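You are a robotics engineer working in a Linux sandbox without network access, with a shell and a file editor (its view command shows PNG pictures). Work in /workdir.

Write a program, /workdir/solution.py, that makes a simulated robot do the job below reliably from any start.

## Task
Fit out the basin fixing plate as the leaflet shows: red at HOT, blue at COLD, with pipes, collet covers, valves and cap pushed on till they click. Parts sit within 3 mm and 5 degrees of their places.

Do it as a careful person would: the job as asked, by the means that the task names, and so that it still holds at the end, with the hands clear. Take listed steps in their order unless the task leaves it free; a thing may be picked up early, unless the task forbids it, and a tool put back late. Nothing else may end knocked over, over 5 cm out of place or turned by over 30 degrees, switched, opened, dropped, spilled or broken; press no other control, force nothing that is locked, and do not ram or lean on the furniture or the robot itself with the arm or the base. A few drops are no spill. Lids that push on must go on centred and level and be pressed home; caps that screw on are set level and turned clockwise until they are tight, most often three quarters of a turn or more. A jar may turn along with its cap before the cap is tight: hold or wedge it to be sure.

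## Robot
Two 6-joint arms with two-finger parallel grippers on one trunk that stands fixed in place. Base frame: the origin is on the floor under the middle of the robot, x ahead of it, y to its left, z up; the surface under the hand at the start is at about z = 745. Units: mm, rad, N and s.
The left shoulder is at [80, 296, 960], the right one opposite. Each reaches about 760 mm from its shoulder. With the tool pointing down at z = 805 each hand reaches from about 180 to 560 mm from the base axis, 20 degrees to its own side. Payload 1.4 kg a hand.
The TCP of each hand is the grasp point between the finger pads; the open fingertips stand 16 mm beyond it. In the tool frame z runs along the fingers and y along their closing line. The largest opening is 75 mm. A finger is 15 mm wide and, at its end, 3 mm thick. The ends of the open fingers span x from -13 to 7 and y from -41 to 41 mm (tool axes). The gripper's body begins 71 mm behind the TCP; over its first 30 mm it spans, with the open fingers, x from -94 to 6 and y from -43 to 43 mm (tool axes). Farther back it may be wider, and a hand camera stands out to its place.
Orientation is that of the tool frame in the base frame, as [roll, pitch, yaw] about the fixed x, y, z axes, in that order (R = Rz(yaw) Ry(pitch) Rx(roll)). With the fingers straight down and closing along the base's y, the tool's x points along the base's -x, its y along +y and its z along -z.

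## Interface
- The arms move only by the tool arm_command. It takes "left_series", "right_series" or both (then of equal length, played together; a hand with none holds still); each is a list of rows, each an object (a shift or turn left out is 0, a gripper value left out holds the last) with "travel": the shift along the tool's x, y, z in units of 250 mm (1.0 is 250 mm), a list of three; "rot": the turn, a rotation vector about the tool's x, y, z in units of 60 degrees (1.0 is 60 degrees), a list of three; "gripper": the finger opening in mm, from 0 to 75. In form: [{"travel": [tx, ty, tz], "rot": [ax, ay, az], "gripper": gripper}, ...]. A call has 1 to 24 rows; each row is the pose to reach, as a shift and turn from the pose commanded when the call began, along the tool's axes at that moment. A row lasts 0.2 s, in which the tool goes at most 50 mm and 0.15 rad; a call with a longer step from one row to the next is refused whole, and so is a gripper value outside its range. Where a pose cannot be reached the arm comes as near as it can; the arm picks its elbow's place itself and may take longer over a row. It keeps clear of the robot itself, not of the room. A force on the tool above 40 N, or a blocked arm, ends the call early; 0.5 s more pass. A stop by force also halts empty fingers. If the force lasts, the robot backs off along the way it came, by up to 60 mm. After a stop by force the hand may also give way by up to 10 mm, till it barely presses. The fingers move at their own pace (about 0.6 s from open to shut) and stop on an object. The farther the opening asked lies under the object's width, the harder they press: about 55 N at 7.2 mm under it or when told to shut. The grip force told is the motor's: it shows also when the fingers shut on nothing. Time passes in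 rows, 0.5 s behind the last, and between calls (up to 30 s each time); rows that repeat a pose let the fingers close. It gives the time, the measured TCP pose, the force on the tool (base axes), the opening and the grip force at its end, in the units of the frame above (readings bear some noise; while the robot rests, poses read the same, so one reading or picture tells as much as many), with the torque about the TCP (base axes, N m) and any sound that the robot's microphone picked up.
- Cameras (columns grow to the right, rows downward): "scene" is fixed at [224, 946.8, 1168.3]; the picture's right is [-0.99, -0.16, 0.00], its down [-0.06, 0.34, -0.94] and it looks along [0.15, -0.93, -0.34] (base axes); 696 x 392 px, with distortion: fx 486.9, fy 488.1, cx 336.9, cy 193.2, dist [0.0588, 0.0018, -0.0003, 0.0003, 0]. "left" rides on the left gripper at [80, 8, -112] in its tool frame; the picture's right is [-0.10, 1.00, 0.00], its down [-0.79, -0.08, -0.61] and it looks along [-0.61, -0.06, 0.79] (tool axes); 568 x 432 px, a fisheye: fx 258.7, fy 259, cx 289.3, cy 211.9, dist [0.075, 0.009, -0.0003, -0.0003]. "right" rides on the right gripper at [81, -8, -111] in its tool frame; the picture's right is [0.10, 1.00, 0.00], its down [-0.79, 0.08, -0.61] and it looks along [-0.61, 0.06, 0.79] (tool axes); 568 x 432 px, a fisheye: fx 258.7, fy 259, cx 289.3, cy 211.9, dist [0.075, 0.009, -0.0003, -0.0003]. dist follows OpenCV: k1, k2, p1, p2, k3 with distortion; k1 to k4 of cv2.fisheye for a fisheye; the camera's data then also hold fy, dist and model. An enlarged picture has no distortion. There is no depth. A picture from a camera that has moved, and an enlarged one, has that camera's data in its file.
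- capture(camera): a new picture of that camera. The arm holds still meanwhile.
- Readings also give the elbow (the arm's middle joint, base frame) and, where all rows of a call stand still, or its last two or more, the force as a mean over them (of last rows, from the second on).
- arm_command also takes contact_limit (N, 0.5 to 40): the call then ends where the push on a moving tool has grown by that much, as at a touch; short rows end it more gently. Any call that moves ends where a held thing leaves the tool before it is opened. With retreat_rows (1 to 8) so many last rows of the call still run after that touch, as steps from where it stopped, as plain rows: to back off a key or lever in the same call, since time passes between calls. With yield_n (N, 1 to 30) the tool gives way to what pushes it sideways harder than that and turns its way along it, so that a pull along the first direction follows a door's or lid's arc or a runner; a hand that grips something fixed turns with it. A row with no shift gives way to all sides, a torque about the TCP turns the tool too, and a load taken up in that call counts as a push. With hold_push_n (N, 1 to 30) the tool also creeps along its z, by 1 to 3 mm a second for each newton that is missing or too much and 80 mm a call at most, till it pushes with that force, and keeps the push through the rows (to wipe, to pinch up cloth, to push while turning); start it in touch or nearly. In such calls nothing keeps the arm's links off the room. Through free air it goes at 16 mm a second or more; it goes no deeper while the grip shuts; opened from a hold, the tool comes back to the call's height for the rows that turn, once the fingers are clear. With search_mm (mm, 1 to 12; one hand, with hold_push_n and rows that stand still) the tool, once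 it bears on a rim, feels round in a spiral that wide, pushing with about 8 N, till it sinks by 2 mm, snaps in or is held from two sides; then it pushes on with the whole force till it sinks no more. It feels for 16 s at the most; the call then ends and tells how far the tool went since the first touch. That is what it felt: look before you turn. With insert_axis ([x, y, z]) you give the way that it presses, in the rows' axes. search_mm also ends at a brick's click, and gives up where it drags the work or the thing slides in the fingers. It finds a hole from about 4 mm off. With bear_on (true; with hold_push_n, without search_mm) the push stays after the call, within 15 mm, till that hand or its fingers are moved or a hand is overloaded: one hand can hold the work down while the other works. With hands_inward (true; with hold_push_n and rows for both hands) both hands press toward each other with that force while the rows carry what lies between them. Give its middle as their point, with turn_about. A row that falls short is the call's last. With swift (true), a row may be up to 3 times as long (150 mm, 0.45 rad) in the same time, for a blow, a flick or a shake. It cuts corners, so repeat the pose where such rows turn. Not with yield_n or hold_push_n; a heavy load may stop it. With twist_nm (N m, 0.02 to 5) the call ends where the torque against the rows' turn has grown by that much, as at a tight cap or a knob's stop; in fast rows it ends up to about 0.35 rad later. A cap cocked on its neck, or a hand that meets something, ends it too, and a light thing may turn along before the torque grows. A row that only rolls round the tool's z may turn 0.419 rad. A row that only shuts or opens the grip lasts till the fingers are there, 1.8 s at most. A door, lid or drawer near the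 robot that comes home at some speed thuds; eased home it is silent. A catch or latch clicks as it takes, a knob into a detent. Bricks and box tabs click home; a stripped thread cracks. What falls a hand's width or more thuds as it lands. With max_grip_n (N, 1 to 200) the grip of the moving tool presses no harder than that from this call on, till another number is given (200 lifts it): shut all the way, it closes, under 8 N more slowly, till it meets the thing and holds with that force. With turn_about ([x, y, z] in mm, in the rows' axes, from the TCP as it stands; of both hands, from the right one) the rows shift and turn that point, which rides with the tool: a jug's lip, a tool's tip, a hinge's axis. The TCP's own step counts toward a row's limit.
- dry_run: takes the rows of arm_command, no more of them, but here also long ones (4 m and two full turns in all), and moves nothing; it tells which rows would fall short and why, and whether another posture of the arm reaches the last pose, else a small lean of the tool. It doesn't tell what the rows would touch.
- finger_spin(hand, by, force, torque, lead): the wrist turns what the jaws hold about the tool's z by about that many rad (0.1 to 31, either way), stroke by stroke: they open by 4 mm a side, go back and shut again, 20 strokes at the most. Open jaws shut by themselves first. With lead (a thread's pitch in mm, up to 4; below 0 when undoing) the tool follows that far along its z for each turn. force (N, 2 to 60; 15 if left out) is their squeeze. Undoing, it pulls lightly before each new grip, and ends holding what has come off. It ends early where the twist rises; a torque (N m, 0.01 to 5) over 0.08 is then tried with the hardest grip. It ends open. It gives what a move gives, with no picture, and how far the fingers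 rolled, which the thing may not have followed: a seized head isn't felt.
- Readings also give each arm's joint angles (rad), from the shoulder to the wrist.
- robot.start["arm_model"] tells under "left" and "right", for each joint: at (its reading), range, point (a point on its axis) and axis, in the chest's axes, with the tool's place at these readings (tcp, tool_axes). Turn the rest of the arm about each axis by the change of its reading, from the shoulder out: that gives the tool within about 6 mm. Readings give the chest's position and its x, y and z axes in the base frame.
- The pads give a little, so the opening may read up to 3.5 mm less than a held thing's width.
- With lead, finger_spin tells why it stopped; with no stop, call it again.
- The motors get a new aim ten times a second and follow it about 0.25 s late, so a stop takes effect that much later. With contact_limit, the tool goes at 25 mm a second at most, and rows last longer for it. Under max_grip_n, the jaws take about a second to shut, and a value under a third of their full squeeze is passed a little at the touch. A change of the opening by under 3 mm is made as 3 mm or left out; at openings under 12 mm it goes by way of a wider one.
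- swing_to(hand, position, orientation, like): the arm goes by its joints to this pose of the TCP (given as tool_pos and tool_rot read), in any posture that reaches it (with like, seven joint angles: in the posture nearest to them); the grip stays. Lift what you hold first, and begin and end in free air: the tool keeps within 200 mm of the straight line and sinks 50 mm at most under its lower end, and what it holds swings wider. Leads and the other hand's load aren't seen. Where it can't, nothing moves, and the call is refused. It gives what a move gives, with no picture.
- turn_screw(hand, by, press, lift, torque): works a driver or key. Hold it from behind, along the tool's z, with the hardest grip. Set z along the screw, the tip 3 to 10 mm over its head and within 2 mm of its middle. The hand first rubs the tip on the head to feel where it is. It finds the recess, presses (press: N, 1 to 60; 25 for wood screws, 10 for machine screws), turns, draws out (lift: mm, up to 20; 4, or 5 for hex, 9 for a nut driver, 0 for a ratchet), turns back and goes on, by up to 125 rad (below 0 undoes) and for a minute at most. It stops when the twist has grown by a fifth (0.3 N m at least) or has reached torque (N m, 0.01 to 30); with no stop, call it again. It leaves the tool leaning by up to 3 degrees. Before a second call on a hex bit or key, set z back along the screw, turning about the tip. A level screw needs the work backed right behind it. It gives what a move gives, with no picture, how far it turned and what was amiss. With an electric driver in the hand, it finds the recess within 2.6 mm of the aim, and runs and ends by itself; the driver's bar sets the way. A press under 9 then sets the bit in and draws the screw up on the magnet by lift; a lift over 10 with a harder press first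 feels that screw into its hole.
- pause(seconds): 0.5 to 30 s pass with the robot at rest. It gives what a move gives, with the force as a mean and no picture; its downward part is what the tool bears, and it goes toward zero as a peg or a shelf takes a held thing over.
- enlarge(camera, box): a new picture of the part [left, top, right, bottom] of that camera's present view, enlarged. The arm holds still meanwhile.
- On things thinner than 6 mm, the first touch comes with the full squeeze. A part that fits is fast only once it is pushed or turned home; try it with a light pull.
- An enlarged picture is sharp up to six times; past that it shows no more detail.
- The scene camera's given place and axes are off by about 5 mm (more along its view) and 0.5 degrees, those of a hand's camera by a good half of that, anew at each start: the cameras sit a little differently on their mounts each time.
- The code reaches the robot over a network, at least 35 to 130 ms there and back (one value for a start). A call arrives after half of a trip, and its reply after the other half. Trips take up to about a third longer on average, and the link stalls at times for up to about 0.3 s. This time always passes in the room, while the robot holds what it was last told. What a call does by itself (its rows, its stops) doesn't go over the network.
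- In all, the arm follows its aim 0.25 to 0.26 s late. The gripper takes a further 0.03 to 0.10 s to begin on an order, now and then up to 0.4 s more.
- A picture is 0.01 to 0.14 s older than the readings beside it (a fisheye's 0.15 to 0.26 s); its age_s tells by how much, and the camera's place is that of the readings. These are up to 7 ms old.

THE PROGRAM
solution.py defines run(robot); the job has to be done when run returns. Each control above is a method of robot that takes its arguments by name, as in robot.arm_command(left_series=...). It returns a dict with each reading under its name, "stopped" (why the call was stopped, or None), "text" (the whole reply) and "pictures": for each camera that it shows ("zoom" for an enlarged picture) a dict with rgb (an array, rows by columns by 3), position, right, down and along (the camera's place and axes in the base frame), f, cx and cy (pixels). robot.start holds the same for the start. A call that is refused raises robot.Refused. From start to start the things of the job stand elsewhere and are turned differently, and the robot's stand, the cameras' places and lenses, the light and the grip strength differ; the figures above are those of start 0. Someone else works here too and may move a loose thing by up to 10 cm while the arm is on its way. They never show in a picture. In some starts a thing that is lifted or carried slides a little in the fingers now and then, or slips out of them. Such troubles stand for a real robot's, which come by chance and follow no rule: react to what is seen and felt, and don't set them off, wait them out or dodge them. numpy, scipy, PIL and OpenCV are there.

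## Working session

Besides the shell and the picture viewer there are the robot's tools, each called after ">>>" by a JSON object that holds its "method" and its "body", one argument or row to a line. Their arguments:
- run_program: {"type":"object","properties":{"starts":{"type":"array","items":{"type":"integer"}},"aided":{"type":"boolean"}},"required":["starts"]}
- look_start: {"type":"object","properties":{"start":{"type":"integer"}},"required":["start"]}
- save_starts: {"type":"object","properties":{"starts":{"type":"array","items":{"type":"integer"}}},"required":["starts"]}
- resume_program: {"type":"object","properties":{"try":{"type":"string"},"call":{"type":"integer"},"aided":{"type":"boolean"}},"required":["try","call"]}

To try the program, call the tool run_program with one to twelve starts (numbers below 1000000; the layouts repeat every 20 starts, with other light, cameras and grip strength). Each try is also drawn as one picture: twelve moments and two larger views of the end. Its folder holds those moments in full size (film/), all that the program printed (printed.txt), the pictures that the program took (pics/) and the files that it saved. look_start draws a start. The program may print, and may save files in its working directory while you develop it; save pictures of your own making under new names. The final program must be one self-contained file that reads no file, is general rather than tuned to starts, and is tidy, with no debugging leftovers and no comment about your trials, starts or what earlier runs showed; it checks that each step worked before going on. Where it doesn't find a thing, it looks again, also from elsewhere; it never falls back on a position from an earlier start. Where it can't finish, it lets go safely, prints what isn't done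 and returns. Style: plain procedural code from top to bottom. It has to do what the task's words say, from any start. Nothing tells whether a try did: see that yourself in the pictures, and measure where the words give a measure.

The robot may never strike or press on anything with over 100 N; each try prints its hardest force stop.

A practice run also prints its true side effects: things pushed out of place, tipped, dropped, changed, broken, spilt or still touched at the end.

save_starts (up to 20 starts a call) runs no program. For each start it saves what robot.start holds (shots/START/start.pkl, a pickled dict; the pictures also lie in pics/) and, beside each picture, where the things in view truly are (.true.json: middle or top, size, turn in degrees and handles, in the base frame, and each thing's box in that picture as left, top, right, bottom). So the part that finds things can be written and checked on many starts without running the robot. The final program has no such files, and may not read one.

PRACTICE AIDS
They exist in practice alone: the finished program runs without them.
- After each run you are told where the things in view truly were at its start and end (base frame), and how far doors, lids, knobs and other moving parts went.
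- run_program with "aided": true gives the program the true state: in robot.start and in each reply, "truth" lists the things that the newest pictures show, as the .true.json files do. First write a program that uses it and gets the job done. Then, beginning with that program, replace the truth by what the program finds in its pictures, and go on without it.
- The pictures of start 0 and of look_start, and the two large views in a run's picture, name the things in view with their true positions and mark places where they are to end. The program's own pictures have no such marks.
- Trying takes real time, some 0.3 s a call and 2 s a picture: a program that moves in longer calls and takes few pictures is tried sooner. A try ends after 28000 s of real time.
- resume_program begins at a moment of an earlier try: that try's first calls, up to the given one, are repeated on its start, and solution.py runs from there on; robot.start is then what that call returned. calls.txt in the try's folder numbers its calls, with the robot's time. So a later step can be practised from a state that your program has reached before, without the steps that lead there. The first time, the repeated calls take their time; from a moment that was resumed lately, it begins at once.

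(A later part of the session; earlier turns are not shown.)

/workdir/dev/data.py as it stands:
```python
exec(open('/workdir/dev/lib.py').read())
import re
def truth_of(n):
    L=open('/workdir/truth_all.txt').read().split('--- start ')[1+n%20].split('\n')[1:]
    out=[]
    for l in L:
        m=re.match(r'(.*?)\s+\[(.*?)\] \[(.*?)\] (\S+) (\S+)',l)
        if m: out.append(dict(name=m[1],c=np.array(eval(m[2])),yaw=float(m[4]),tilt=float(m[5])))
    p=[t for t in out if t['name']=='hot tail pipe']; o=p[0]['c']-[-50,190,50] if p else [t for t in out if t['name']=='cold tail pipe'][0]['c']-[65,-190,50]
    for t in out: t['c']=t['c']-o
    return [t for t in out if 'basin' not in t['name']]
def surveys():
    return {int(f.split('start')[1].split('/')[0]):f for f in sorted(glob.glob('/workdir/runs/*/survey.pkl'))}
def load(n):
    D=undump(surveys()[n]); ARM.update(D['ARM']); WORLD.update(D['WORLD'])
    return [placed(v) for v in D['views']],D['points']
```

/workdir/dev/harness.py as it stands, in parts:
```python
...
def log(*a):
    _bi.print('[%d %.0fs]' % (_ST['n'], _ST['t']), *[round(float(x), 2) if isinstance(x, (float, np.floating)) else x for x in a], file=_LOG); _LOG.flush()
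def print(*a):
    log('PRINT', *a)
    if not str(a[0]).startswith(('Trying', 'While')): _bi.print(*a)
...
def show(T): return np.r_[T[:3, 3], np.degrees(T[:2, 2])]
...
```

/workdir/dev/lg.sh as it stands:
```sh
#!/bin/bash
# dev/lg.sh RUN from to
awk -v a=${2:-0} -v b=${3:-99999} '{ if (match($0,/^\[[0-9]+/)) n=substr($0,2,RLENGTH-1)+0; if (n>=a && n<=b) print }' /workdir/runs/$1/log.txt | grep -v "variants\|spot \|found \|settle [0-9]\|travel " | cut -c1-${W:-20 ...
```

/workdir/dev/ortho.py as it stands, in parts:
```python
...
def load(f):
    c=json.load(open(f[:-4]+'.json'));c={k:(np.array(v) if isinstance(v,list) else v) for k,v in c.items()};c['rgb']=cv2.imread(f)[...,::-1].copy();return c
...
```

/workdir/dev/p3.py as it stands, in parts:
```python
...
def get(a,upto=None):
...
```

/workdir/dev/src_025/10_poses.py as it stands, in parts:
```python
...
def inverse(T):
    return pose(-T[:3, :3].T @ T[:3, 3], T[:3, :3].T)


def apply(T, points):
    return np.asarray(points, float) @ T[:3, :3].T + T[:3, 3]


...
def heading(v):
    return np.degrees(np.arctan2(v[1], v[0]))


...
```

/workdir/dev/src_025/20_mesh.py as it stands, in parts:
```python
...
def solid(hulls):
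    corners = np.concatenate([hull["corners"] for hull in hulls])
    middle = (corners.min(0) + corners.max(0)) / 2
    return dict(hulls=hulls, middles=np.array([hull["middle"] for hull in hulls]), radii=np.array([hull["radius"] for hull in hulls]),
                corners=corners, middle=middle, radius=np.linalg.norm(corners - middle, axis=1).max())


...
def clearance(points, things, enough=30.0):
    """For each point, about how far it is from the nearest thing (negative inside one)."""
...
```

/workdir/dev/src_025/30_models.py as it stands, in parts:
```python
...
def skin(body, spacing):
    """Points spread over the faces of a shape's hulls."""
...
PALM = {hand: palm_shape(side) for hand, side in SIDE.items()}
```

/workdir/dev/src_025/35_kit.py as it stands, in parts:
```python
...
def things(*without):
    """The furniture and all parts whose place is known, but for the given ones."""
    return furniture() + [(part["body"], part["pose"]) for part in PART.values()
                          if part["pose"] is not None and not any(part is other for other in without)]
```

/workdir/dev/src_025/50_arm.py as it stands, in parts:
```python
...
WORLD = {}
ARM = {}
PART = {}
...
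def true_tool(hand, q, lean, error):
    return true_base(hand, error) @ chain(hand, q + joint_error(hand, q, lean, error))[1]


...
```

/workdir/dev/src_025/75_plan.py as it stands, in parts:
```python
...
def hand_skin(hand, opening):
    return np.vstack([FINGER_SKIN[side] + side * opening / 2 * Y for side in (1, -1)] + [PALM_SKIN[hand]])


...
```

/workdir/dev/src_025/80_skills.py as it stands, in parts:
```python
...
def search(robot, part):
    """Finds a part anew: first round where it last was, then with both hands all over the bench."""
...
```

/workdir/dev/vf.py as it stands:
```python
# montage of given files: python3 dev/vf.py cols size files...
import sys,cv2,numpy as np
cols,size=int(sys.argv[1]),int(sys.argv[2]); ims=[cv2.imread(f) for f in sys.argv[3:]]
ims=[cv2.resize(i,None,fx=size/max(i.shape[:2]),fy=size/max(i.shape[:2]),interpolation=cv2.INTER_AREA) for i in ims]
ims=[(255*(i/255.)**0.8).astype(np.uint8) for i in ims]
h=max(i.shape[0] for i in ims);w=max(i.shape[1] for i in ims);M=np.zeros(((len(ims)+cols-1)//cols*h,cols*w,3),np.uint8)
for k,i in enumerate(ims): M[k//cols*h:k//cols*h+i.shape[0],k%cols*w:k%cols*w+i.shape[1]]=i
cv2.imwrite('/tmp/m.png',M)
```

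```bash
cd /workdir && cat > dev/t1.py <<'EOF'
import pickle,sys,numpy as np
np.set_printoptions(precision=2,suppress=True,linewidth=220)
T=pickle.load(open('/workdir/runs/%s/trace.pkl'%sys.argv[1],'rb'))
for t in T:
    if int(sys.argv[2])<=t['n']<=int(sys.argv[3]) and (len(sys.argv)<5 or t['hand']==sys.argv[4]):
        print(t['n'],t['hand'][0],'q',t['q'],'want',(t['want']*1000).round().astype(int),'miss',(t['miss']*1000).round().astype(int),'lag',((t['aim']-t['q'])*1000).round().astype(int),t['rows'],'' if t['free'] else 'nf')
EOF
python3 dev/t1.py 025_start88 374 384; echo; python3 dev/t1.py 025_start88 605 616; echo; python3 dev/t1.py 025_start88 330 362 left | tail -22
```

```text
374 r q [0.36 0.58 1.92 0.06 2.19 0.76] want [ 344   13  542 -953  473   18] miss [-4 -2  4  0 -1 -9] lag [  3  20  11 -19  13   1] 15 
376 r q [ 0.31  0.67  1.88 -0.    2.17  0.71] want [-42  89 -46 -62 -21 -48] miss [-3  3 -1 -3 -3 -4] lag [ -7  24 -15 -22 -15 -11] 4 
377 r q [ 0.29  0.71  1.84 -0.04  2.16  0.69] want [-24  50 -31 -31 -13 -24] miss [-1  8  1  2 -4  1] lag [ -7  31 -14 -18 -17  -8] 5 
378 r q [ 0.29  0.71  1.84 -0.04  2.16  0.68] want [ 0 11  0  0  0  0] miss [ 0 10  0  4  0  8] lag [ -5  37  -9  -9 -11   2] 1 
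379 r q [ 0.27  0.71  1.84 -0.04  2.13  0.68] want [-17   0   0  18 -51   7] miss [  0   0   5  17 -18   3] lag [ -6  24  -2  22 -34   9] 1 
380 r q [ 0.28  0.71  1.84 -0.04  2.13  0.68] want [ 6  0 15  0  0  8] miss [ 4  0 13  2  0  9] lag [  9  18  22  12 -19  17] 1 
381 r q [ 0.28  0.71  1.84 -0.03  2.13  0.7 ] want [ 3  0  0 30  0 27] miss [ 1  1  1 17 -1 13] lag [  7  15  11  34 -17  27] 1 
382 r q [ 0.26  0.7   1.84 -0.04  2.07  0.63] want [-13   0   0   0 -51 -60] miss [ 0  2 -1  7  3  5] lag [ -7  14   6  25 -21  -4] 1 
383 r q [ 0.26  0.7   1.84 -0.03  2.08  0.67] want [-4  0  0 17  0 34] miss [-2  0  3 12  0 -4] lag [ -8  11   7  37 -19  17] 1 

606 r q [0.83 1.05 0.61 0.75 1.98 0.44] want [  833   449 -1276   901   462   516] miss [ -4 -15  17 -17  -1  -8] lag [ 3  8  2 -2 15  5] 23 
607 r q [0.82 1.05 0.68 0.67 1.98 0.43] want [  -3  -27  115 -100    0   -7] miss [  1 -24  39 -25  -2   0] lag [ -5 -52  47 -43   8  -8] 3 
608 r q [0.82 1.04 0.7  0.68 1.97 0.44] want [ 0 -6  0  5 -3  3] miss [  0   0 -12   1   2  -1] lag [ -3 -40   5   7  -9   8] 1 
609 r q [0.82 1.04 0.7  0.66 1.97 0.43] want [ 0 -5  0 -8  0 -5] miss [ 0  0 -3  6  0 -1] lag [ -3 -40   3 -24  -8 -10] 1 
612 r q [0.82 1.04 0.72 0.63 1.99 0.43] want [  0  16   0 -10   7   0] miss [  0  15 -23  18  -4   2] lag [ -2  30 -17  -9  12  -3] 1 
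613 r q [0.82 1.04 0.75 0.62 1.98 0.45] want [ 0  0  5  0  0 18] miss [  0   0 -27  18   0  -1] lag [-2 13 -3 10 10  7] 1 
614 r q [0.81 1.01 0.76 0.62 1.95 0.46] want [-12 -14   0   0 -39   6] miss [-3 16 -5  0 -7  0] lag [ -8 -24  -6   2 -17   8] 1 
615 r q [0.78 1.   0.77 0.61 1.84 0.4 ] want [ -29    0    0    0 -107  -52] miss [  7   5 -10   9   4   1] lag [  0 -11 -13   8  -9  -8] 1 
616 r q [0.78 1.   0.77 0.61 1.82 0.4 ] want [  0   0   0   0 -22  -4] miss [ 0  0 -4 -2  2  2] lag [ 0 -9 -7 -2 -9 -7] 1 

333 l q [ 0.8   0.62  1.68  0.68  1.22 -1.65] want [  478   194   -99   280  -651 -2158] miss [ 0 -1  0 -5 -3 -2] lag [  6  19 -15   7 -13 -11] 35 
336 l q [ 0.82  0.69  1.69  0.59  1.23 -1.63] want [ 26  67   5 -87   4  27] miss [ 4  2 -3 -1  1  0] lag [ 10  21  10 -13  15  10] 4 
337 l q [ 0.84  0.73  1.69  0.54  1.24 -1.61] want [ 15  40  -4 -42   3  12] miss [ -2  -1  -2   6 -10  -2] lag [  6  20 -17  -7   4   8] 5 
339 l q [ 0.84  0.66  1.63  0.68  1.24 -1.61] want [ -1 -82 -50 132   0  -1] miss [ -1 -14   3  -7   0   0] lag [  4 -27 -14   1   3   6] 8 nf
341 l q [0.51 0.79 0.96 0.94 1.78 0.49] want [-322  116 -651  252  529 2102] miss [ -1 -15  18 -10  -3  -2] lag [-7  4  1 -3  6  7] 35 
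342 l q [0.51 0.78 1.05 0.86 1.76 0.49] want [ -1 -17  92 -83  -3  -1] miss [ -1 -14   6  -4   5  -1] lag [ -4 -27  16 -16  -6   4] 4 
343 l q [0.51 0.78 1.05 0.86 1.77 0.49] want [  0 -11   0   0   8   0] miss [ 0 -9 -4  1  4  0] lag [ -2 -29   5  -9  13   3] 1 
344 l q [0.51 0.78 1.05 0.87 1.78 0.49] want [  0   0 -21  17   5   0] miss [  0   3 -20  14  -3   0] lag [ -2 -14 -28  17   7   2] 1 
345 l q [0.52 0.78 1.05 0.87 1.78 0.5 ] want [ 0 -8  0  0  0  8] miss [ 0 -4  1  0  0  1] lag [ -2 -29 -14   5   5   9] 1 
348 l q [0.52 0.78 1.05 0.86 1.76 0.49] want [ 0 13  0 -6 -6 -8] miss [0 9 3 0 4 3] lag [ -1  21  -7 -13  -4  -7] 1 
349 l q [0.51 0.78 1.07 0.84 1.76 0.47] want [  0   0  22 -17   0 -13] miss [ 0  0  3 -2  0  1] lag [  0   8  16 -16  -3  -7] 1 
350 l q [0.52 0.8  1.07 0.84 1.77 0.47] want [ 0 24  0  0  0  0] miss [ 0  9 -5  5  0  0] lag [-2 25  2 -5 -3 -4] 5 nf
354 l q [0.52 0.78 1.2  0.7  1.77 0.48] want [   0  -26  123 -128    2   14] miss [ 0 -2 -9  9  1  3] lag [  0 -28   6  -6  10  11] 5 nf
355 l q [0.52 0.8  1.25 0.64 1.77 0.49] want [  0  18  46 -65   1   3] miss [ 0  3  0 -3  0 -3] lag [  0  19  15 -18   4   6] 5 nf
357 l q [0.54 0.68 1.29 0.72 1.78 0.51] want [  23 -115   38   82   10   21] miss [ 0 -4 -2 -3  0  0] lag [  6 -29  14   8   8   9] 8 nf
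361 l q [-1.36 -0.31  1.7   1.1   1.57 -0.  ] want [-1890  -986   411   378  -209  -511] miss [ 4 13 -2  2  0  1] lag [ -3 -12  14  13  -7  -7] 32 
```

```bash
cd /workdir && python3 dev/vf.py 3 420 runs/025_start88/v0375_confirm_right.jpg runs/025_start88/v0396_confirm_right.jpg runs/025_start88/v0420_confirm_right.jpg; awk '{ if (match($0,/^\[[0-9]+/)) n=substr($0,2,RLENGTH-1)+0; if ((n>=375 && n<=384)||(n>=396&&n<=406)||(n>=420&&n<=430)) print }' runs/025_start88/log.txt | grep settle | cut -c1-100; cat > /tmp/q.py <<'EOF'
import sys; sys.argv=sys.argv[:1]
exec(open('/workdir/dev/p3.py').read())
get('runs/025_start88/state_collar_373.pkl'); part=PART['collar']
TR=pickle.load(open('/workdir/runs/025_start88/trace.pkl','rb'))
names=['plate','board','bench','plinth']+['leaflet']*len(WORLD['leaflet'])+[k for k,p in PART.items() if p['pose'] is not None]
for t in TR:
    if t['n'] in (377,378,399,400,423,429):
        T=true_tool('right',t['q'],0,ARM['right']['error']); P=apply(T,hand_skin('right',75))
        out=[]
        for nm,o in zip(names,things()):
            g=clearance(P,[o],30); k=g.argmin()
            if g[k]<15: out.append((nm,round(g[k],1),P[k].round(0).tolist(),hand_skin('right',75)[k].round(0).tolist()))
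        _bi.print(t['n'],out)
EOF
python3 /tmp/q.py
```

```text
[376 970s]       settle 0 [ 0.   0.1  0.1  0.8 -1.  -1. ]
[377 972s]       settle 0 [ 0.   0.6  0.  -2.1 -0.5 -5.2]
[378 974s]       settle 1 [ 0.2  0.6 -0.3 -2.6 -0.4 -5.1]
[379 976s]       settle 2 [-1.4  0.6 -0.2 -5.3  1.9 -4.6]
[380 978s]       settle 3 [-1.4  0.5 -0.3 -4.6  1.1 -4. ]
[381 979s]       settle 4 [-1.7  0.2  0.2 -2.7 -0.  -3.4]
[382 981s]       settle 5 [-2.1 -1.4 -3.5 -2.8 -1.3 -1.7]
[383 982s]       settle 6 [-3.4 -0.7 -1.9 -3.8 -1.8 -2. ]
[397 1022s]       settle 0 [ 0.1 -0.7 -0.1  3.4 -0.9  2.3]
[398 1024s]       settle 1 [ 0.3 -0.1  0.2  1.4  0.1  0.8]
[399 1026s]       settle 0 [ 0.2  0.5 -0.3 -2.8  0.3 -5. ]
[400 1028s]       settle 1 [ 0.   0.3 -0.1 -2.6  0.2 -4.8]
[401 1029s]       settle 2 [-0.7  3.1 -0.1 -9.7 -0.7 -7.5]
[402 1031s]       settle 3 [-1.6  1.7 -0.5 -6.3  0.6 -4.8]
[403 1032s]       settle 4 [ 2.3  1.8 -0.1 -3.5 -0.4 -6.3]
[404 1034s]       settle 5 [-0.2  0.8 -5.2 -8.4 -3.3 -4.2]
[405 1036s]       settle 6 [-0.7  2.  -0.3 -7.3  1.2 -5.4]
[421 1076s]       settle 0 [ 0.  -0.7  0.2  2.8  0.5  2.7]
[422 1078s]       settle 1 [-0.  -0.2 -0.1  0.8 -0.2  1.6]
[423 1080s]       settle 0 [-0.   0.5  0.  -2.2 -0.5 -4.9]
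[424 1082s]       settle 1 [-0.   0.8 -0.2 -3.8 -0.1 -4.9]
[425 1084s]       settle 2 [-1.4  0.2 -0.3 -3.8  1.2 -2.9]
[426 1085s]       settle 3 [-1.4  0.2 -0.3 -3.8  1.  -2.8]
[427 1087s]       settle 4 [-1.9 -0.2  0.4 -0.4 -0.6 -2. ]
[428 1088s]       settle 5 [-2.6 -1.2 -0.9 -0.1  0.8 -0.2]
[429 1090s]       settle 6 [-2.8 -1.1 -0.6 -0.2  0.6 -0.2]Traceback (most recent call last):
  File "/tmp/q.py", line 3, in <module>
    get('runs/025_start88/state_collar_373.pkl'); part=PART['collar']
    ~~~^^^^^^^^^^^^^^^^^^^^^^^^^^^^^^^^^^^^^^^^^
  File "<string>", line 5, in get
FileNotFoundError: [Errno 2] No such file or directory: '/workdir/runs/025_start88/state_collar_373.pkl'
```

View /tmp/m.png

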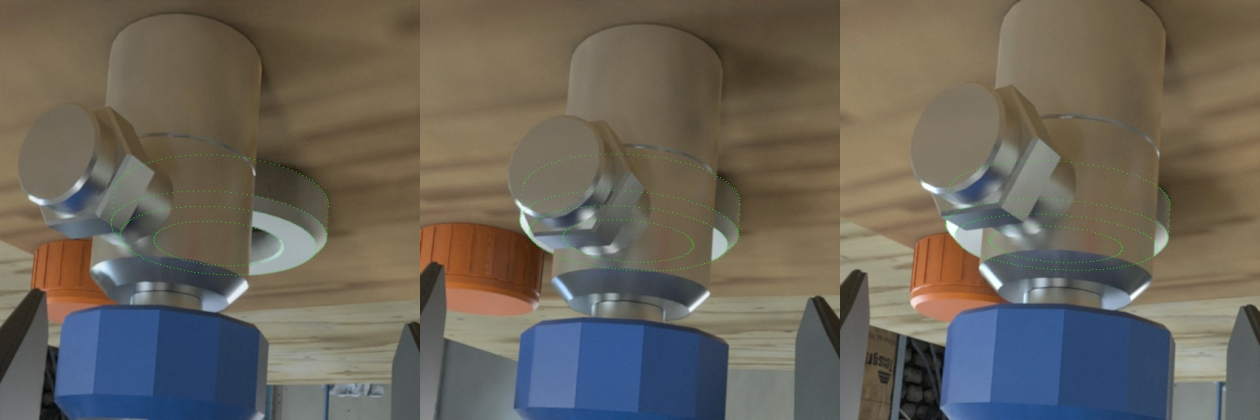

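```bash
cd /workdir && ls runs/025_start88/ | grep state_ | tr '\n' ' '; sed -i 's/state_collar_373/state_collar_359/' /tmp/q.py; python3 /tmp/q.py; ls runs/005_start0/pics runs/007_start4/pics 2>/dev/null | head
```

```text
state_blue_collet_cover_138.pkl state_blue_pipe_74.pkl state_blue_valve_565.pkl state_cap_596.pkl state_cap_631.pkl state_cap_684.pkl state_cold_rose_331.pkl state_collar_359.pkl state_collar_365.pkl state_collar_387.pkl state_collar_410.pkl state_collar_442.pkl state_collar_452.pkl state_end_706.pkl state_hot_rose_307.pkl state_over_blue_collet_cover_149.pkl state_over_blue_pipe_86.pkl state_over_blue_valve_576.pkl state_over_cap_606.pkl state_over_cap_650.pkl state_over_cold_rose_341.pkl state_over_collar_472.pkl state_over_hot_rose_318.pkl state_over_patch_268.pkl state_over_red_collet_cover_121.pkl state_over_red_pipe_57.pkl state_over_red_valve_535.pkl state_over_waste_pipe_221.pkl state_patch_236.pkl state_red_collet_cover_107.pkl state_red_pipe_49.pkl state_red_valve_496.pkl state_red_valve_518.pkl state_search_373.pkl state_search_394.pkl state_search_418.pkl state_search_450.pkl state_search_462.pkl state_search_639.pkl state_waste_pipe_187.pkl state_waste_pipe_211.pkl 377 [('board', np.float64(6.5), [-2.0, -392.0, 7.0], [6.0, -40.0, 16.0]), ('blue valve', np.float64(8.3), [-49.0, -339.0, 71.0], [7.0, -20.0, -78.0])]
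378 [('board', np.float64(6.6), [-1.0, -392.0, 7.0], [6.0, -40.0, 16.0]), ('blue valve', np.float64(8.1), [-48.0, -339.0, 71.0], [7.0, -20.0, -78.0])]
399 [('board', np.float64(6.5), [2.0, -395.0, 7.0], [6.0, -40.0, 16.0]), ('blue valve', np.float64(8.2), [-51.0, -348.0, 71.0], [7.0, -20.0, -78.0])]
400 [('board', np.float64(6.1), [1.0, -395.0, 6.0], [6.0, -40.0, 16.0]), ('blue valve', np.float64(8.1), [-51.0, -348.0, 71.0], [7.0, -20.0, -78.0])]
423 [('board', np.float64(6.2), [-5.0, -406.0, 6.0], [6.0, -40.0, 16.0]), ('blue valve', np.float64(8.2), [-47.0, -349.0, 71.0], [7.0, -20.0, -78.0])]
429 [('board', np.float64(1.6), [-7.0, -407.0, 2.0], [6.0, -40.0, 16.0]), ('bench', np.float64(13.6), [-7.0, -407.0, 2.0], [6.0, -40.0, 16.0]), ('blue valve', np.float64(7.6), [-40.0, -345.0, 71.0], [7.0, -9.0, -78.0])]
```

```bash
cd /workdir && cat > /tmp/q.py <<'EOF'
import sys; sys.argv=sys.argv[:1]
exec(open('/workdir/dev/p3.py').read())
get('runs/025_start88/state_collar_359.pkl'); part=PART['blue valve']; _bi.print(show(part['pose']),heading(part['pose'][:3,0]), show(PART['cap']['pose']))
TR=pickle.load(open('/workdir/runs/025_start88/trace.pkl','rb'))
for t in TR:
    if t['n'] in list(range(377,384))+list(range(399,406))+list(range(423,430)):
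        T=true_tool('right',t['q'],0,ARM['right']['error']); P=apply(inverse(T)@part['pose'],skin(part['body'],2))
        g=[clearance(P,[(solid([h]),np.eye(4))],40) for h in PALM['right']['hulls']]
        _bi.print(t['n'],'min z',P[P[:,2].argmin()],'min x',P[P[:,0].argmin()],[round(float(x.min()),1) for x in g],P[g[-1].argmin()],t['force'])
EOF
python3 /tmp/q.py; ls runs/005_start0 runs/007_start4 | head -40; find runs -name "*.png" | grep -v "02[45]_" | grep pics | head -30
```

```text
[ -40.3 -335.2    0.    -0.     0. ] -1.6407039485743742 [  43.1 -420.2    0.     0.     0. ]
377 min z [ 23.2 -14.7 -78. ] min x [  0.  -10.2 -58.7] [2.7, 23.2, 40.0, 40.0, 38.0, 40.0] [ 49.5 -31.4 -57.5] [-5.5 -1.3  3.7]
378 min z [ 23.2 -14.8 -78.4] min x [  0.  -10.5 -59. ] [2.4, 22.9, 40.0, 40.0, 37.6, 40.0] [ 49.6 -31.3 -57.9] [-5.1 -1.8  4.5]
379 min z [ 22.6 -12.6 -81. ] min x [  3.3  -8.3 -57.7] [2.7, 23.5, 40.0, 40.0, 35.0, 40.0] [ 52.4 -30.5 -60.3] [-3.4 -1.   4.9]
380 min z [ 20.8 -14.4 -79.4] min x [  1.5 -10.7 -60.2] [2.6, 23.4, 40.0, 40.0, 36.6, 40.0] [ 50.8 -32.2 -58.8] [4.6 0.7 5.1]
381 min z [ 19.5 -14.8 -77.9] min x [  0.2 -10.4 -54.6] [2.6, 23.4, 40.0, 40.0, 38.1, 40.0] [ 49.3 -32.7 -57. ] [ 0.8 -1.2  4.4]
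382 min z [ 22.2  -9.8 -79.8] min x [  2.1  -7.3 -57. ] [2.7, 23.5, 40.0, 40.0, 36.2, 40.0] [ 52.2 -27.1 -58.7] [0.4 1.1 2.8]
383 min z [ 22.8 -11.6 -79.9] min x [  2.8  -8.2 -57.1] [2.9, 23.6, 40.0, 40.0, 36.1, 40.0] [ 52.1 -29.9 -58.7] [ 0.  -0.3  3.4]
399 min z [ 24.   -4.1 -78.9] min x [  0.5  -3.5 -59.3] [2.8, 23.1, 40.0, 40.0, 37.1, 40.0] [ 51.7 -20.  -59.7] [-6.8 -0.7  3.7]
400 min z [ 23.6  -4.3 -78.6] min x [  0.1  -3.6 -59.2] [2.5, 23.0, 40.0, 40.0, 37.4, 40.0] [ 51.2 -20.3 -59.3] [-4.5 -1.3  4.7]
401 min z [ 26.5  -6.6 -82.1] min x [  3.8  -5.9 -61.8] [2.6, 23.1, 40.0, 40.0, 33.9, 40.0] [ 54.5 -23.7 -64.3] [2.6 0.4 5. ]
402 min z [ 26.1  -3.3 -81. ] min x [  2.8  -2.7 -61.3] [2.5, 23.0, 40.0, 40.0, 35.0, 40.0] [ 53.5 -20.4 -62.5] [-0.8  0.2  3. ]
403 min z [ 20.8  -7.7 -77.8] min x [ -1.9  -7.3 -57.4] [1.7, 22.3, 40.0, 40.0, 38.2, 40.0] [ 49.6 -22.8 -59.5] [-1.7 -1.1  5.9]
404 min z [ 26.7  -2.1 -81.9] min x [  3.3  -4.2 -62.3] [2.6, 22.9, 40.0, 40.0, 34.1, 40.0] [ 55.3 -17.8 -63.9] [-0.4  0.4  5.2]
405 min z [ 25.3  -5.6 -80.7] min x [  2.3  -5.1 -60.6] [2.6, 22.9, 40.0, 40.0, 35.3, 40.0] [ 53.2 -22.3 -62.4] [-0.8 -1.7  4. ]
423 min z [ 24.8  -2.9 -83.8] min x [  5.8  -7.3 -64.6] [2.6, 22.9, 40.0, 40.0, 32.2, 40.0] [ 54.  -25.9 -62. ] [-6.5 -1.8  5. ]
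424 min z [ 29.5  -2.5 -85.1] min x [  6.3  -7.4 -65.8] [2.3, 22.5, 40.0, 40.0, 30.9, 40.0] [ 54.5 -26.  -63.5] [-2.5  0.2  5.3]
425 min z [ 27.2  -1.3 -86. ] min x [  7.7  -6.4 -63. ] [2.4, 22.9, 40.0, 40.0, 30.0, 40.0] [ 55.8 -24.9 -64. ] [-1.9  0.   4.1]
426 min z [ 25.9  -3.  -84.6] min x [  6.5  -8.2 -61.6] [2.5, 22.8, 40.0, 40.0, 31.4, 40.0] [ 54.6 -26.6 -62.8] [4.8 0.4 4.3]
427 min z [ 23.7  -3.  -82.3] min x [  4.   -7.8 -59.4] [2.4, 22.9, 40.0, 40.0, 33.7, 40.0] [ 51.9 -26.7 -60. ] [2.  0.2 2.5]
428 min z [ 26.   -3.6 -84.7] min x [  6.   -3.6 -62.4] [2.0, 22.5, 40.0, 40.0, 31.3, 40.0] [ 54.2 -21.9 -62. ] [1.5 0.2 2.7]
429 min z [ 26.1  -4.2 -84.7] min x [  6.2  -4.1 -62.4] [2.1, 22.5, 40.0, 40.0, 31.3, 40.0] [ 54.2 -22.7 -62. ] [1.4 1.1 0.1]
runs/005_start0:
ba.pkl
calls.txt
film.png
log.pkl
printed.txt
solution.py

runs/007_start4:
calls.txt
film.png
printed.txt
solution.py
truth.pkl
runs/002_start0/pics/001_zoom.png
runs/002_start0/pics/003_zoom.png
runs/002_start0/pics/002_zoom.png
```

```bash
cd /workdir && cat > dev/st2.py <<'EOF'
# settle quality against elbow angle
import glob,re,pickle,sys,numpy as np
np.set_printoptions(precision=2,suppress=True,linewidth=200)
S=[];G=[]
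for d in sorted(sum([glob.glob('/workdir/runs/%s_start*'%r) for r in sys.argv[1:]],[])):
    T={t['n']:t for t in pickle.load(open(d+'/trace.pkl','rb'))}; k=0
    for l in open(d+'/log.txt'):
        m=re.match(r'\[(\d+) \d+s\] +(.*)',l)
        if not m: continue
        n=int(m[1]); t=m[2]
        if re.match(r'settle \d',t): k=int(t.split()[1])
        if t.startswith(('settled','at grasp')):
            v=np.array(re.findall(r'-?\d+\.\d*',t),float)[:4]; tr=T[max(x for x in T if x<=n)]
            (S if t[0]=='s' else G).append((tr['q'][2],k,np.hypot(*v[:2]),abs(v[2]),v[3],d.split('/')[-1],n,tr['part']))
for nm,A in (('seat',S),('grasp',G)):
    print(nm)
    for lo,hi in zip([0,.7,.8,.9,1.,1.2,1.5,2],[.7,.8,.9,1.,1.2,1.5,2,4]):
        B=np.array([a[1:5] for a in A if lo<=a[0]<hi])
        if len(B): print(lo,hi,len(B),'mean',B.mean(0),'max',B.max(0))
for a in G:
    if np.hypot(a[2],a[3])>2.5 or a[4]>2.2: print('grasp',np.array(a[:5]),a[5:])
for a in S:
    if a[2]>1.2 or a[4]>2.6: print('seat',np.array(a[:5]),a[5:])
EOF
python3 dev/st2.py 023 024 025; sed -n 1,120p dev/src/20_mesh.py | grep -n "def \|sharp" 
```

```text
seat
0 0.7 3 mean [7.33 1.17 1.7  1.22] max [10.    2.34  4.3   1.79]
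0.7 0.8 25 mean [5.52 0.63 1.47 1.24] max [10.    1.72  3.7   6.63]
0.8 0.9 58 mean [5.17 0.5  1.2  0.91] max [10.    1.7   6.    4.31]
0.9 1.0 67 mean [4.28 0.46 1.18 0.79] max [10.    1.75  7.1   3.67]
1.0 1.2 155 mean [4.17 0.49 1.09 0.8 ] max [10.    2.62  4.5   3.36]
1.2 1.5 58 mean [4.21 0.92 1.19 1.4 ] max [10.   27.29 13.3  43.92]
1.5 2 48 mean [3.58 0.46 0.66 0.37] max [10.    1.42  1.9   2.22]
2 4 2 mean [2.5  0.45 0.8  0.12] max [3.   0.51 1.1  0.16]
grasp
0 0.7 3 mean [3.   0.88 0.47 1.08] max [4.   1.52 0.7  1.53]
0.8 0.9 9 mean [1.56 0.71 0.87 0.75] max [4.   1.26 1.4  1.94]
0.9 1.0 21 mean [2.33 0.76 0.63 0.61] max [6.   1.39 2.2  1.86]
1.0 1.2 55 mean [2.   0.7  0.51 0.48] max [6.   3.   1.4  1.77]
1.2 1.5 83 mean [2.06 0.79 0.53 0.54] max [6.   3.1  2.   2.63]
1.5 2 179 mean [1.38 0.82 0.46 0.45] max [6.   9.12 1.4  3.95]
2 4 165 mean [0.99 0.71 0.34 0.4 ] max [5.   1.73 1.3  1.67]
grasp [1.07 6.   3.   1.1  0.23] ('023_start50', 92, None)
grasp [1.28 6.   2.31 2.   1.66] ('023_start52', 539, None)
grasp [1.45 6.   3.1  1.9  1.2 ] ('023_start55', 167, None)
grasp [1.84 6.   4.61 0.2  3.95] ('025_start88', 383, None)
grasp [1.92 6.   9.12 1.2  2.11] ('025_start88', 405, None)
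grasp [1.82 6.   0.72 0.2  3.04] ('025_start88', 429, None)
grasp [1.3  4.   0.45 0.6  2.63] ('025_start88', 531, None)
seat [ 1.25 10.   27.29 13.3  43.92] ('023_start45', 169, 'cover')
seat [1.06 8.   0.89 0.5  2.84] ('023_start47', 410, 'valve')
seat [ 1.02 10.    1.4   3.3   2.32] ('023_start48', 93, 'pipe')
seat [ 0.86 10.    1.2   1.4   3.68] ('023_start49', 329, 'rose')
seat [ 0.65 10.    2.34  4.3   1.79] ('023_start50', 146, 'cover')
seat [ 0.77 10.    1.3   3.1   0.35] ('023_start51', 158, 'cover')
seat [ 1.   10.    1.39  0.5   2.89] ('023_start53', 346, 'rose')
seat [ 0.9  10.    1.58  7.1   0.35] ('023_start55', 73, 'pipe')
seat [ 0.75 10.    1.66  3.7   1.57] ('024_start57', 74, 'pipe')
seat [ 0.89 10.    1.26  6.    0.46] ('024_start58', 445, 'valve')
seat [ 0.73 10.    1.72  1.3   0.67] ('024_start58', 481, 'valve')
seat [1.19 9.   0.61 0.3  3.36] ('024_start66', 133, 'cover')
seat [ 0.72 10.    1.33  0.2   1.87] ('025_start69', 475, 'valve')
seat [ 0.94 10.    1.75  1.8   1.2 ] ('025_start71', 173, 'cover')
seat [ 1.76 10.    1.42  0.7   0.66] ('025_start71', 284, 'patch')
seat [ 0.84 10.    0.92  0.8   4.31] ('025_start72', 223, 'waste')
seat [ 0.98 10.    1.62  4.1   3.67] ('025_start72', 465, 'valve')
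seat [ 0.82 10.    1.51  0.9   0.13] ('025_start73', 580, 'cap')
seat [ 0.89 10.    1.7   3.1   0.48] ('025_start84', 242, 'waste')
seat [1.27 6.   0.28 0.6  2.69] ('025_start88', 483, 'collar')
seat [ 1.19 10.    1.81  1.7   2.17] ('025_start88', 552, 'valve')
seat [ 0.77 10.    0.5   3.7   6.63] ('025_start88', 621, 'cap')
seat [ 1.16 10.    2.62  1.3   0.53] ('025_start88', 665, 'cap')
5:def mesh(grid, colour, lines=False):
17:    sharp = (left * right).sum(1) < 0.92
18:    sharp[:rings[0].size // 3] |= lines
19:    keep = sharp | ((left * right).sum(1) < 0.99999) & (not lines)
20:    piece = dict(start=start[keep], end=end[keep], left=left[keep], right=right[keep], sharp=sharp[keep], hull=None)
33:def lathe(profile, colour, place=np.eye(4), sides=48, **kind):
40:def rod(radius, low, high, colour, place=np.eye(4), sides=48):
44:def tube(bore, radius, low, high, colour, place=np.eye(4), foot=0.0, shoulder=0.0):
51:def band(radius, heights, place=np.eye(4)):
56:def hole(radius, low, high, place):
60:def slabs(levels, colour):
67:def box(xs, ys, zs, colour):
71:def solid(hulls):
78:def shape(pieces, spacing=1.5):
80:    start, end, left, right, sharp = (np.concatenate([p[key] for p in pieces])
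81:                                      for key in ("start", "end", "left", "right", "sharp"))
87:                along=unit(end - start)[edge], left=left[edge], right=right[edge], sharp=sharp[edge])
90:def hidden(points, eye, things):
108:def clearance(points, things, enough=30.0):
```

```bash
cd /workdir && sed -n 55,120p dev/src/20_mesh.py; W=230 dev/lg.sh 025_start67 255 280 | grep -v anchor | cut -c1-230 | tail -22
```

```text
def hole(radius, low, high, place):
    return lathe([(radius + 1, high), (radius, high), (radius, low), (radius + 1, low)], None, place)


def slabs(levels, colour):
    """A piece with rectangular sections (z, x from, x to, y from, y to), listed from the bottom up."""
    rings = np.array([[(x0, y0, z), (x1, y0, z), (x1, y1, z), (x0, y1, z)] for z, x0, x1, y0, y1 in levels], float)
    ends = rings[[0, -1]].mean(1, keepdims=True).repeat(4, 1)
    return mesh(np.concatenate([ends[:1], rings, ends[1:]]), colour)


def box(xs, ys, zs, colour):
    return slabs([(z, *sorted(xs), *sorted(ys)) for z in zs], colour)


def solid(hulls):
    corners = np.concatenate([hull["corners"] for hull in hulls])
    middle = (corners.min(0) + corners.max(0)) / 2
    return dict(hulls=hulls, middles=np.array([hull["middle"] for hull in hulls]), radii=np.array([hull["radius"] for hull in hulls]),
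                corners=corners, middle=middle, radius=np.linalg.norm(corners - middle, axis=1).max())


def shape(pieces, spacing=1.5):
    """Joins pieces and spreads sample points along their edges."""
    start, end, left, right, sharp = (np.concatenate([p[key] for p in pieces])
                                      for key in ("start", "end", "left", "right", "sharp"))
    length = np.linalg.norm(end - start, axis=1)
    count = np.ceil(length / np.maximum(spacing, length / 60) - 1e-6).astype(int)
    edge = np.repeat(np.arange(len(count)), count)
    share = (np.arange(len(edge)) - (np.cumsum(count) - count)[edge] + 0.5) / count[edge]
    return dict(solid([p["hull"] for p in pieces if p["hull"]]), points=start[edge] + share[:, None] * (end - start)[edge],
                along=unit(end - start)[edge], left=left[edge], right=right[edge], sharp=sharp[edge])


def hidden(points, eye, things):
    """Which points a thing (shape, pose) hides from the eye."""
    result = np.zeros(len(points), bool)
    if not len(points):
        return result
    middle = points.mean(0)
    spread, line = np.linalg.norm(points - middle, axis=1).max(), eye - middle
    for body, T in things:
        offset = apply(T, body["middles"]) - middle
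        share = np.clip(offset @ line / (line @ line), 0, 1)
        for k in np.flatnonzero(((offset - share[:, None] * line) ** 2).sum(1) < (body["radii"] + spread) ** 2):
            planes = body["hulls"][k]["planes"]
            normals = T[:3, :3] @ planes[:, :3].T
            meet = ((T[:3, 3] - points) @ normals - planes[:, 3] - 0.15) / (rate := (eye - points) @ normals + 1e-9)
            result |= np.where(rate < 0, meet, 0).max(1).clip(0) < np.where(rate > 0, meet, 1).min(1).clip(None, 1)
    return result


def clearance(points, things, enough=30.0):
    """For each point, about how far it is from the nearest thing (negative inside one)."""
    result = np.full(len(points), float(enough))
    low, high = points.min(0) - enough, points.max(0) + enough
    for body, T in things:
        middles = apply(T, body["middles"])
        for k in np.flatnonzero(((middles - middles.clip(low, high)) ** 2).sum(1) < body["radii"] ** 2):
            near = np.flatnonzero(((points - middles[k]) ** 2).sum(1) < (body["radii"][k] + enough) ** 2)
            if len(near):
                planes = body["hulls"][k]["planes"]
                gap = ((points[near] - T[:3, 3]) @ (T[:3, :3] @ planes[:, :3].T) + planes[:, 3]).max(1)
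                result[near] = np.minimum(result[near], gap)
    return result
[258 647s]   in hand [0.71, 0.71, 0.71] shift [-0.5 -0.   0.1] turn [ 0.1 -0.2  0. ]
[258 647s]   seat 0.57 [ 0.5 -2.  -0.6 -0.   0. ] moved [-0.1 -0.3  0. ]
[261 656s]   settled [0.3 0.6 0.4] 0.12
[262 659s]   stroke 1 [ 0.   0.5 -0.5]
[262 659s]    stroke [ 0.5 -1.4 81.9  0.1 -0.2] F [-1.4  2.8  4.9] lag [  4.5  20.6  -8.5 -29.9   9.8   7.1] w 12.3
[263 661s]    press 3 [ 0.4 -1.7 81.4  0.2 -0.6] F [0.3 0.5 2.6] lag [ 2.8 14.9  6.8 62.1  4.6  5.6] w 12.3
[264 662s]    press 6 [-0.7 -1.2 68.2  2.3 -1.9] F [ 1.3 -1.4  3.2] lag [  2.3  31.8  13.2  59.8   7.1 -24.2] w 12.3
[265 664s]    eased [-0.6 -1.4 68.   2.2 -1.5] F [-0.6  0.   0.1] lag [ 2.2 -4.3 -0.8  4.7  1.9 -5.1] w 12.3
[268 673s]    down [ 1.2 -1.1 64.9 -0.5  0.1] F [-3.8  4.3  4.4] lag [  0.5   6.2 -17.7 -40.2  15.4   2.2] w 12.3
[269 674s]    press 6 [ 1.2 -0.9 63.5 -0.3 -0.5] F [-0.1  0.6  5.2] lag [  1.1  33.6  17.5 112.4   1.1   3.9] w 12.3
[270 676s]    eased [ 1.1 -0.8 63.6 -0.3 -0.2] F [-1.8  0.5  0.1] lag [ 0.6  2.4 -6.  -2.3  2.  -7.8] w 12.3
[271 678s]    down [ 1.  -1.5 64.3 -0.4 -0.1] F [ 0.1 -1.9 -6.9] lag [  0.  -40.9   4.8  -3.7 -10.3  26.6] w 12.3
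[272 679s]    >> arm_command {} ["left hand out of reach, approached as far as the arm can: row 1 (row 1: the arm can't take that pose from this posture; short by 0.0 mm and 0.07 rad)"]
[274 683s]    regained left [  4.4  19.1  -0.6 -48.2   8.3  14. ]
[276 683s]   home? patch 0.57 [ 1.1 -1.6 -5.4 -0.4  0.4] twist -0.19
[280 694s]   home? patch 0.51 [-0.  -0.6 -0.6 -1.9 -0.6] twist 0.13
[280 694s] ==== patch True
[280 694s] plan hot rose 4.89 [('left', 30, 'seat')] spots 28 rounds 0
```

```bash
cd /workdir && cat > dev/st3.py <<'EOF'
import glob,re,sys,numpy as np,collections
np.set_printoptions(precision=2,suppress=True,linewidth=200)
H=collections.defaultdict(list);C=collections.defaultdict(list)
for d in sorted(sum([glob.glob('/workdir/runs/%s_start*'%r) for r in sys.argv[1:]],[])):
    first=None;snap=False
    for l in open(d+'/log.txt'):
        m=re.search(r'home\? (.*?) ([\d.]+) \[(.*)\] twist (.*)',l)
        if m and first is None: first=np.r_[float(m[2]),np.array(m[3].split(),float),float(m[4]) if 'valve' in l or 'patch' in l else 0]; k=m[1].split()[-1] if 'waste' not in l else 'waste'
        if snap and ('press' in l or 'down' in l or 'stroke' in l): C['last']=l.split()[3] if 'press' in l else l.split()[2]; snap=False
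        if 'snap' in l: snap=True
        if '====' in l and first is not None:
            if 'True' in l and first[0]>.3: H[k].append(first); C[k].append(C.pop('last',None))
            first=None
for k,v in H.items(): print(k,len(v),'med',np.median(v,0),'sd',np.std(v,0),'max',abs(np.array(v)).max(0),dict(collections.Counter(C[k])))
EOF
python3 dev/st3.py 024 025; grep "home? patch" runs/025_start88/log.txt
```

```text
pipe 48 med [ 0.67  0.1   0.05  0.3  -0.2  -0.1   0.  ] sd [0.03 0.89 0.58 0.31 0.79 0.49 0.  ] max [0.69 2.6  1.6  0.6  2.1  1.4  0.  ] {'22': 48}
cover 45 med [ 0.65  0.    0.    0.2  -0.3   0.2   0.  ] sd [0.03 0.1  0.08 0.12 0.15 0.18 0.  ] max [0.68 0.4  0.2  0.5  0.7  0.7  0.  ] {'16': 27, '22': 18}
waste 20 med [ 0.64 -0.2  -0.15  0.2   0.15  0.    0.  ] sd [0.03 0.53 0.6  0.19 0.45 0.44 0.  ] max [0.67 1.7  1.7  0.5  1.3  0.9  0.  ] {'22': 19, '16': 1}
patch 20 med [ 0.7  -0.45  0.15  0.6  -0.5   0.   -0.01] sd [0.04 0.63 0.56 1.39 0.41 0.14 0.14] max [0.73 1.1  1.6  5.4  2.   0.4  0.34] {None: 20}
rose 39 med [ 0.65  0.1   0.2   0.7  -0.2   0.    0.  ] sd [0.03 0.51 0.49 0.4  0.13 0.11 0.  ] max [0.69 1.3  1.1  1.8  0.6  0.3  0.  ] {None: 39}
collar 19 med [ 0.65  0.2   0.3   0.8  -0.3   0.    0.  ] sd [0.03 0.56 0.66 0.45 0.23 0.19 0.  ] max [0.69 1.2  1.5  1.8  0.6  0.5  0.  ] {None: 19}
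valve 38 med [ 0.63 -0.3   0.    0.8  -0.25  0.   -0.18] sd [0.03 0.31 0.36 0.39 0.18 0.18 0.59] max [0.67 0.8  1.   1.7  0.9  0.5  2.29] {'22': 37, '16': 1}
cap 19 med [ 0.62 -0.2   0.2   1.6  -0.1   0.    0.  ] sd [0.03 0.29 0.27 0.27 0.16 0.15 0.  ] max [0.66 0.8  0.7  2.5  0.4  0.3  0.  ] {'22': 11, '16': 7, '34': 1}
[307 796s]   home? patch 0.68 [-1.   1.1  1.3 -1.  -0.2] twist 0.02
```

```bash
cd /workdir && W=170 dev/lg.sh 025_start69 500 526 | tail -16; W=170 dev/lg.sh 025_start83 436 448 | head; grep -h "in hand" runs/025_start*/log.txt | python3 -c "
import sys,re,numpy as np
for l in sys.stdin:
    a=re.findall(r'\[([^\]]*)\]',l); s=np.array(a[2].split(),float); t=np.array(a[3].split(),float)
    if np.linalg.norm(s)>5 or np.linalg.norm(t)>6: print(l.strip())
" | cut -c1-120 | head -40
```

```text
[506 1199s]   seat 0.43 [-0.3  0.2 29.2  0.2  0.1] moved [-0.3  0.1  1.2]
[512 1210s]   settled [ 0.3 -0.1  1.9] 2.04
[513 1213s]   stroke 0 [-0.2 -0.6 -6.4]
[513 1213s]    stroke [ -0.2  -0.3 107.8  -1.   -0.8] F [-4.5 -3.2  0.6] lag [-0.6 28.7 -6.5 10.7  0.6 -5.9] w 40.0
[514 1215s]    down [-0.   0.1 98.7 -0.   0. ] F [-9.6 -5.8 -0.3] lag [ -0.9  23.4  -7.2   5.2 -14.1  -7.5] w 40.0
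[515 1217s]    press 10 [-0.8 -0.2 96.3  0.2  0.2] F [2.  1.2 8.6] lag [ -0.1  49.6  47.9  54.2 -18.4  -1.7] w 40.0
[516 1218s]    press 16 [-2.3 -0.9 94.   0.6  0.3] F [ 1.7  1.2 14.5] lag [ -1.8  88.6  63.7  91.2 -27.5  -1.1] w 40.0
[517 1220s]    press 22 [-3.6 -1.4 92.6  0.9  0.4] F [-0.6 -0.5 18.6] lag [ -1.6 125.2  85.6 119.9 -36.1   0. ] w 40.0
[518 1222s]    press 28 [-5.5 -2.6 88.9  1.5  0.8] F [-2.5 -1.2 23.5] lag [ -1.9 156.5 110.2 143.7 -45.8  -1.1] w 40.0
[519 1224s]    >> arm_command {} ['heard: snap']
[519 1224s]    press 34 [-6.8 -3.4 82.1  2.1  1.1] F [ 2.6  1.6 29.3] lag [ -0.4 183.5 126.5 171.9 -55.6   1.5] w 39.7
[520 1226s]    eased [-0.5 -0.5 95.2 -0.2  0. ] F [-8.3 -4.4 -0.5] lag [ -1.7  18.9   0.6  18.2 -11.3  -2.2] w 39.7
[524 1231s]   anchor 0.31 [ 0.4 -0.   0.3] 0.54 [-0.3 -0.1  0.1]
[524 1231s]   home? cap 0.64 [-0.5  0.2  1.6  0.2 -0. ] twist 0.76
[524 1231s] ==== cap True
[526 1238s] real 2131 s, waiting 1431 s
[438 1058s]    set down [-103.8 -354.9   13.   -28.5  -49.4] F [0.4 0.8 3.5] lag [ -0.2  16.9   8.8 -24.8   1.8  -1.1] w 32.2
[440 1062s] plan blue valve 6.42 [('right', 45, 'seat')] spots 552 rounds 0
[442 1070s]   confirm blue valve 0.52 0.84 [-101.2 -357.    13.1  -26.2  -50.6] moved [ 3.3 19.1]
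[442 1070s] plan blue valve 9.23 [('right', -45, 'seat')] spots 552 rounds 0
[445 1084s]   confirm blue valve 0.54 0.8 [-102.  -355.2   12.9  -25.5  -51. ] moved [1.9 3.6]
[447 1090s]   at grasp [ 0.2 -0.8 -0.1] 0.27 [ 5.3 -4.7 -2.1]
[448 1092s]    gripped [-101.4 -355.5   12.7  -25.6  -50.9] F [ 4.6 -5.2  0.1] lag [  6.1 -31.9  14.   -8.9 -15.9   6.9] w 33.0
[248 604s]   in hand [0.42, 0.72, 0.72] shift [0.9 0.2 9.5] turn [-0.1  3.3 -0.1]
[234 602s]   in hand [0.74, 0.74, 0.74] shift [ 1.7 -0.2  5.9] turn [ 0.3 -0.1  0.6]
[217 548s]   in hand [0.68, 0.68, 0.68] shift [-4.6  0.5 -3.7] turn [-0.   2.2 -0.3]
[271 662s]   in hand [0.69, 0.71, 0.71] shift [-2.8  0.1  8.8] turn [-0.2 -1.3  0.3]
[505 1167s]   in hand [0.61, 0.61, 0.62] shift [-6.8  0.6  0.8] turn [ 0.2  7.2 -0.1]
[274 660s]   in hand [0.73, 0.73, 0.73] shift [-1.   0.4  5. ] turn [-0.3 -0.2 -0.1]
[395 904s]   in hand [0.61, 0.61, 0.61] shift [5.3 0.9 0.6] turn [ 0.6 -0.2 -0.3]
[255 622s]   in hand [0.56, 0.56, 0.56] shift [-2.5  1.9  4.3] turn [ 0.2 -0.9  0.3]
[471 1109s]   in hand [0.57, 0.57, 0.57] shift [-8.6  0.6  0.3] turn [1.1 9.2 1.8]
[289 710s]   in hand [0.39, 0.59, 0.59] shift [ 5.1 -0.3  8.9] turn [-0.   0.3  0.7]
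[191 458s]   in hand [0.61, 0.61, 0.63] shift [ 8.3 -0.   0.6] turn [-0.  -6.5 -0.1]
[234 564s]   in hand [0.4, 0.63, 0.63] shift [ 2.8 -1.8  8.8] turn [-0.4  0.9  0.4]
[262 658s]   in hand [0.46, 0.71, 0.71] shift [-5.2  0.8  8. ] turn [-0.2 -1.  -0.1]
[288 685s]   in hand [0.31, 0.69, 0.69] shift [-1.7  0.5 13.9] turn [-0.3 -2.   0.2]
[274 700s]   in hand [0.34, 0.72, 0.72] shift [-1.3  0.5  9.5] turn [-0.1  0.6 -0. ]
[404 979s]   in hand [0.59, 0.59, 0.59] shift [ 0.8  1.  -0.8] turn [ 0.5 -0.2 -8.3]
[253 672s]   in hand [0.45, 0.61, 0.61] shift [ 3.7 -1.5  6.1] turn [-0.3 -0.   0.4]
```

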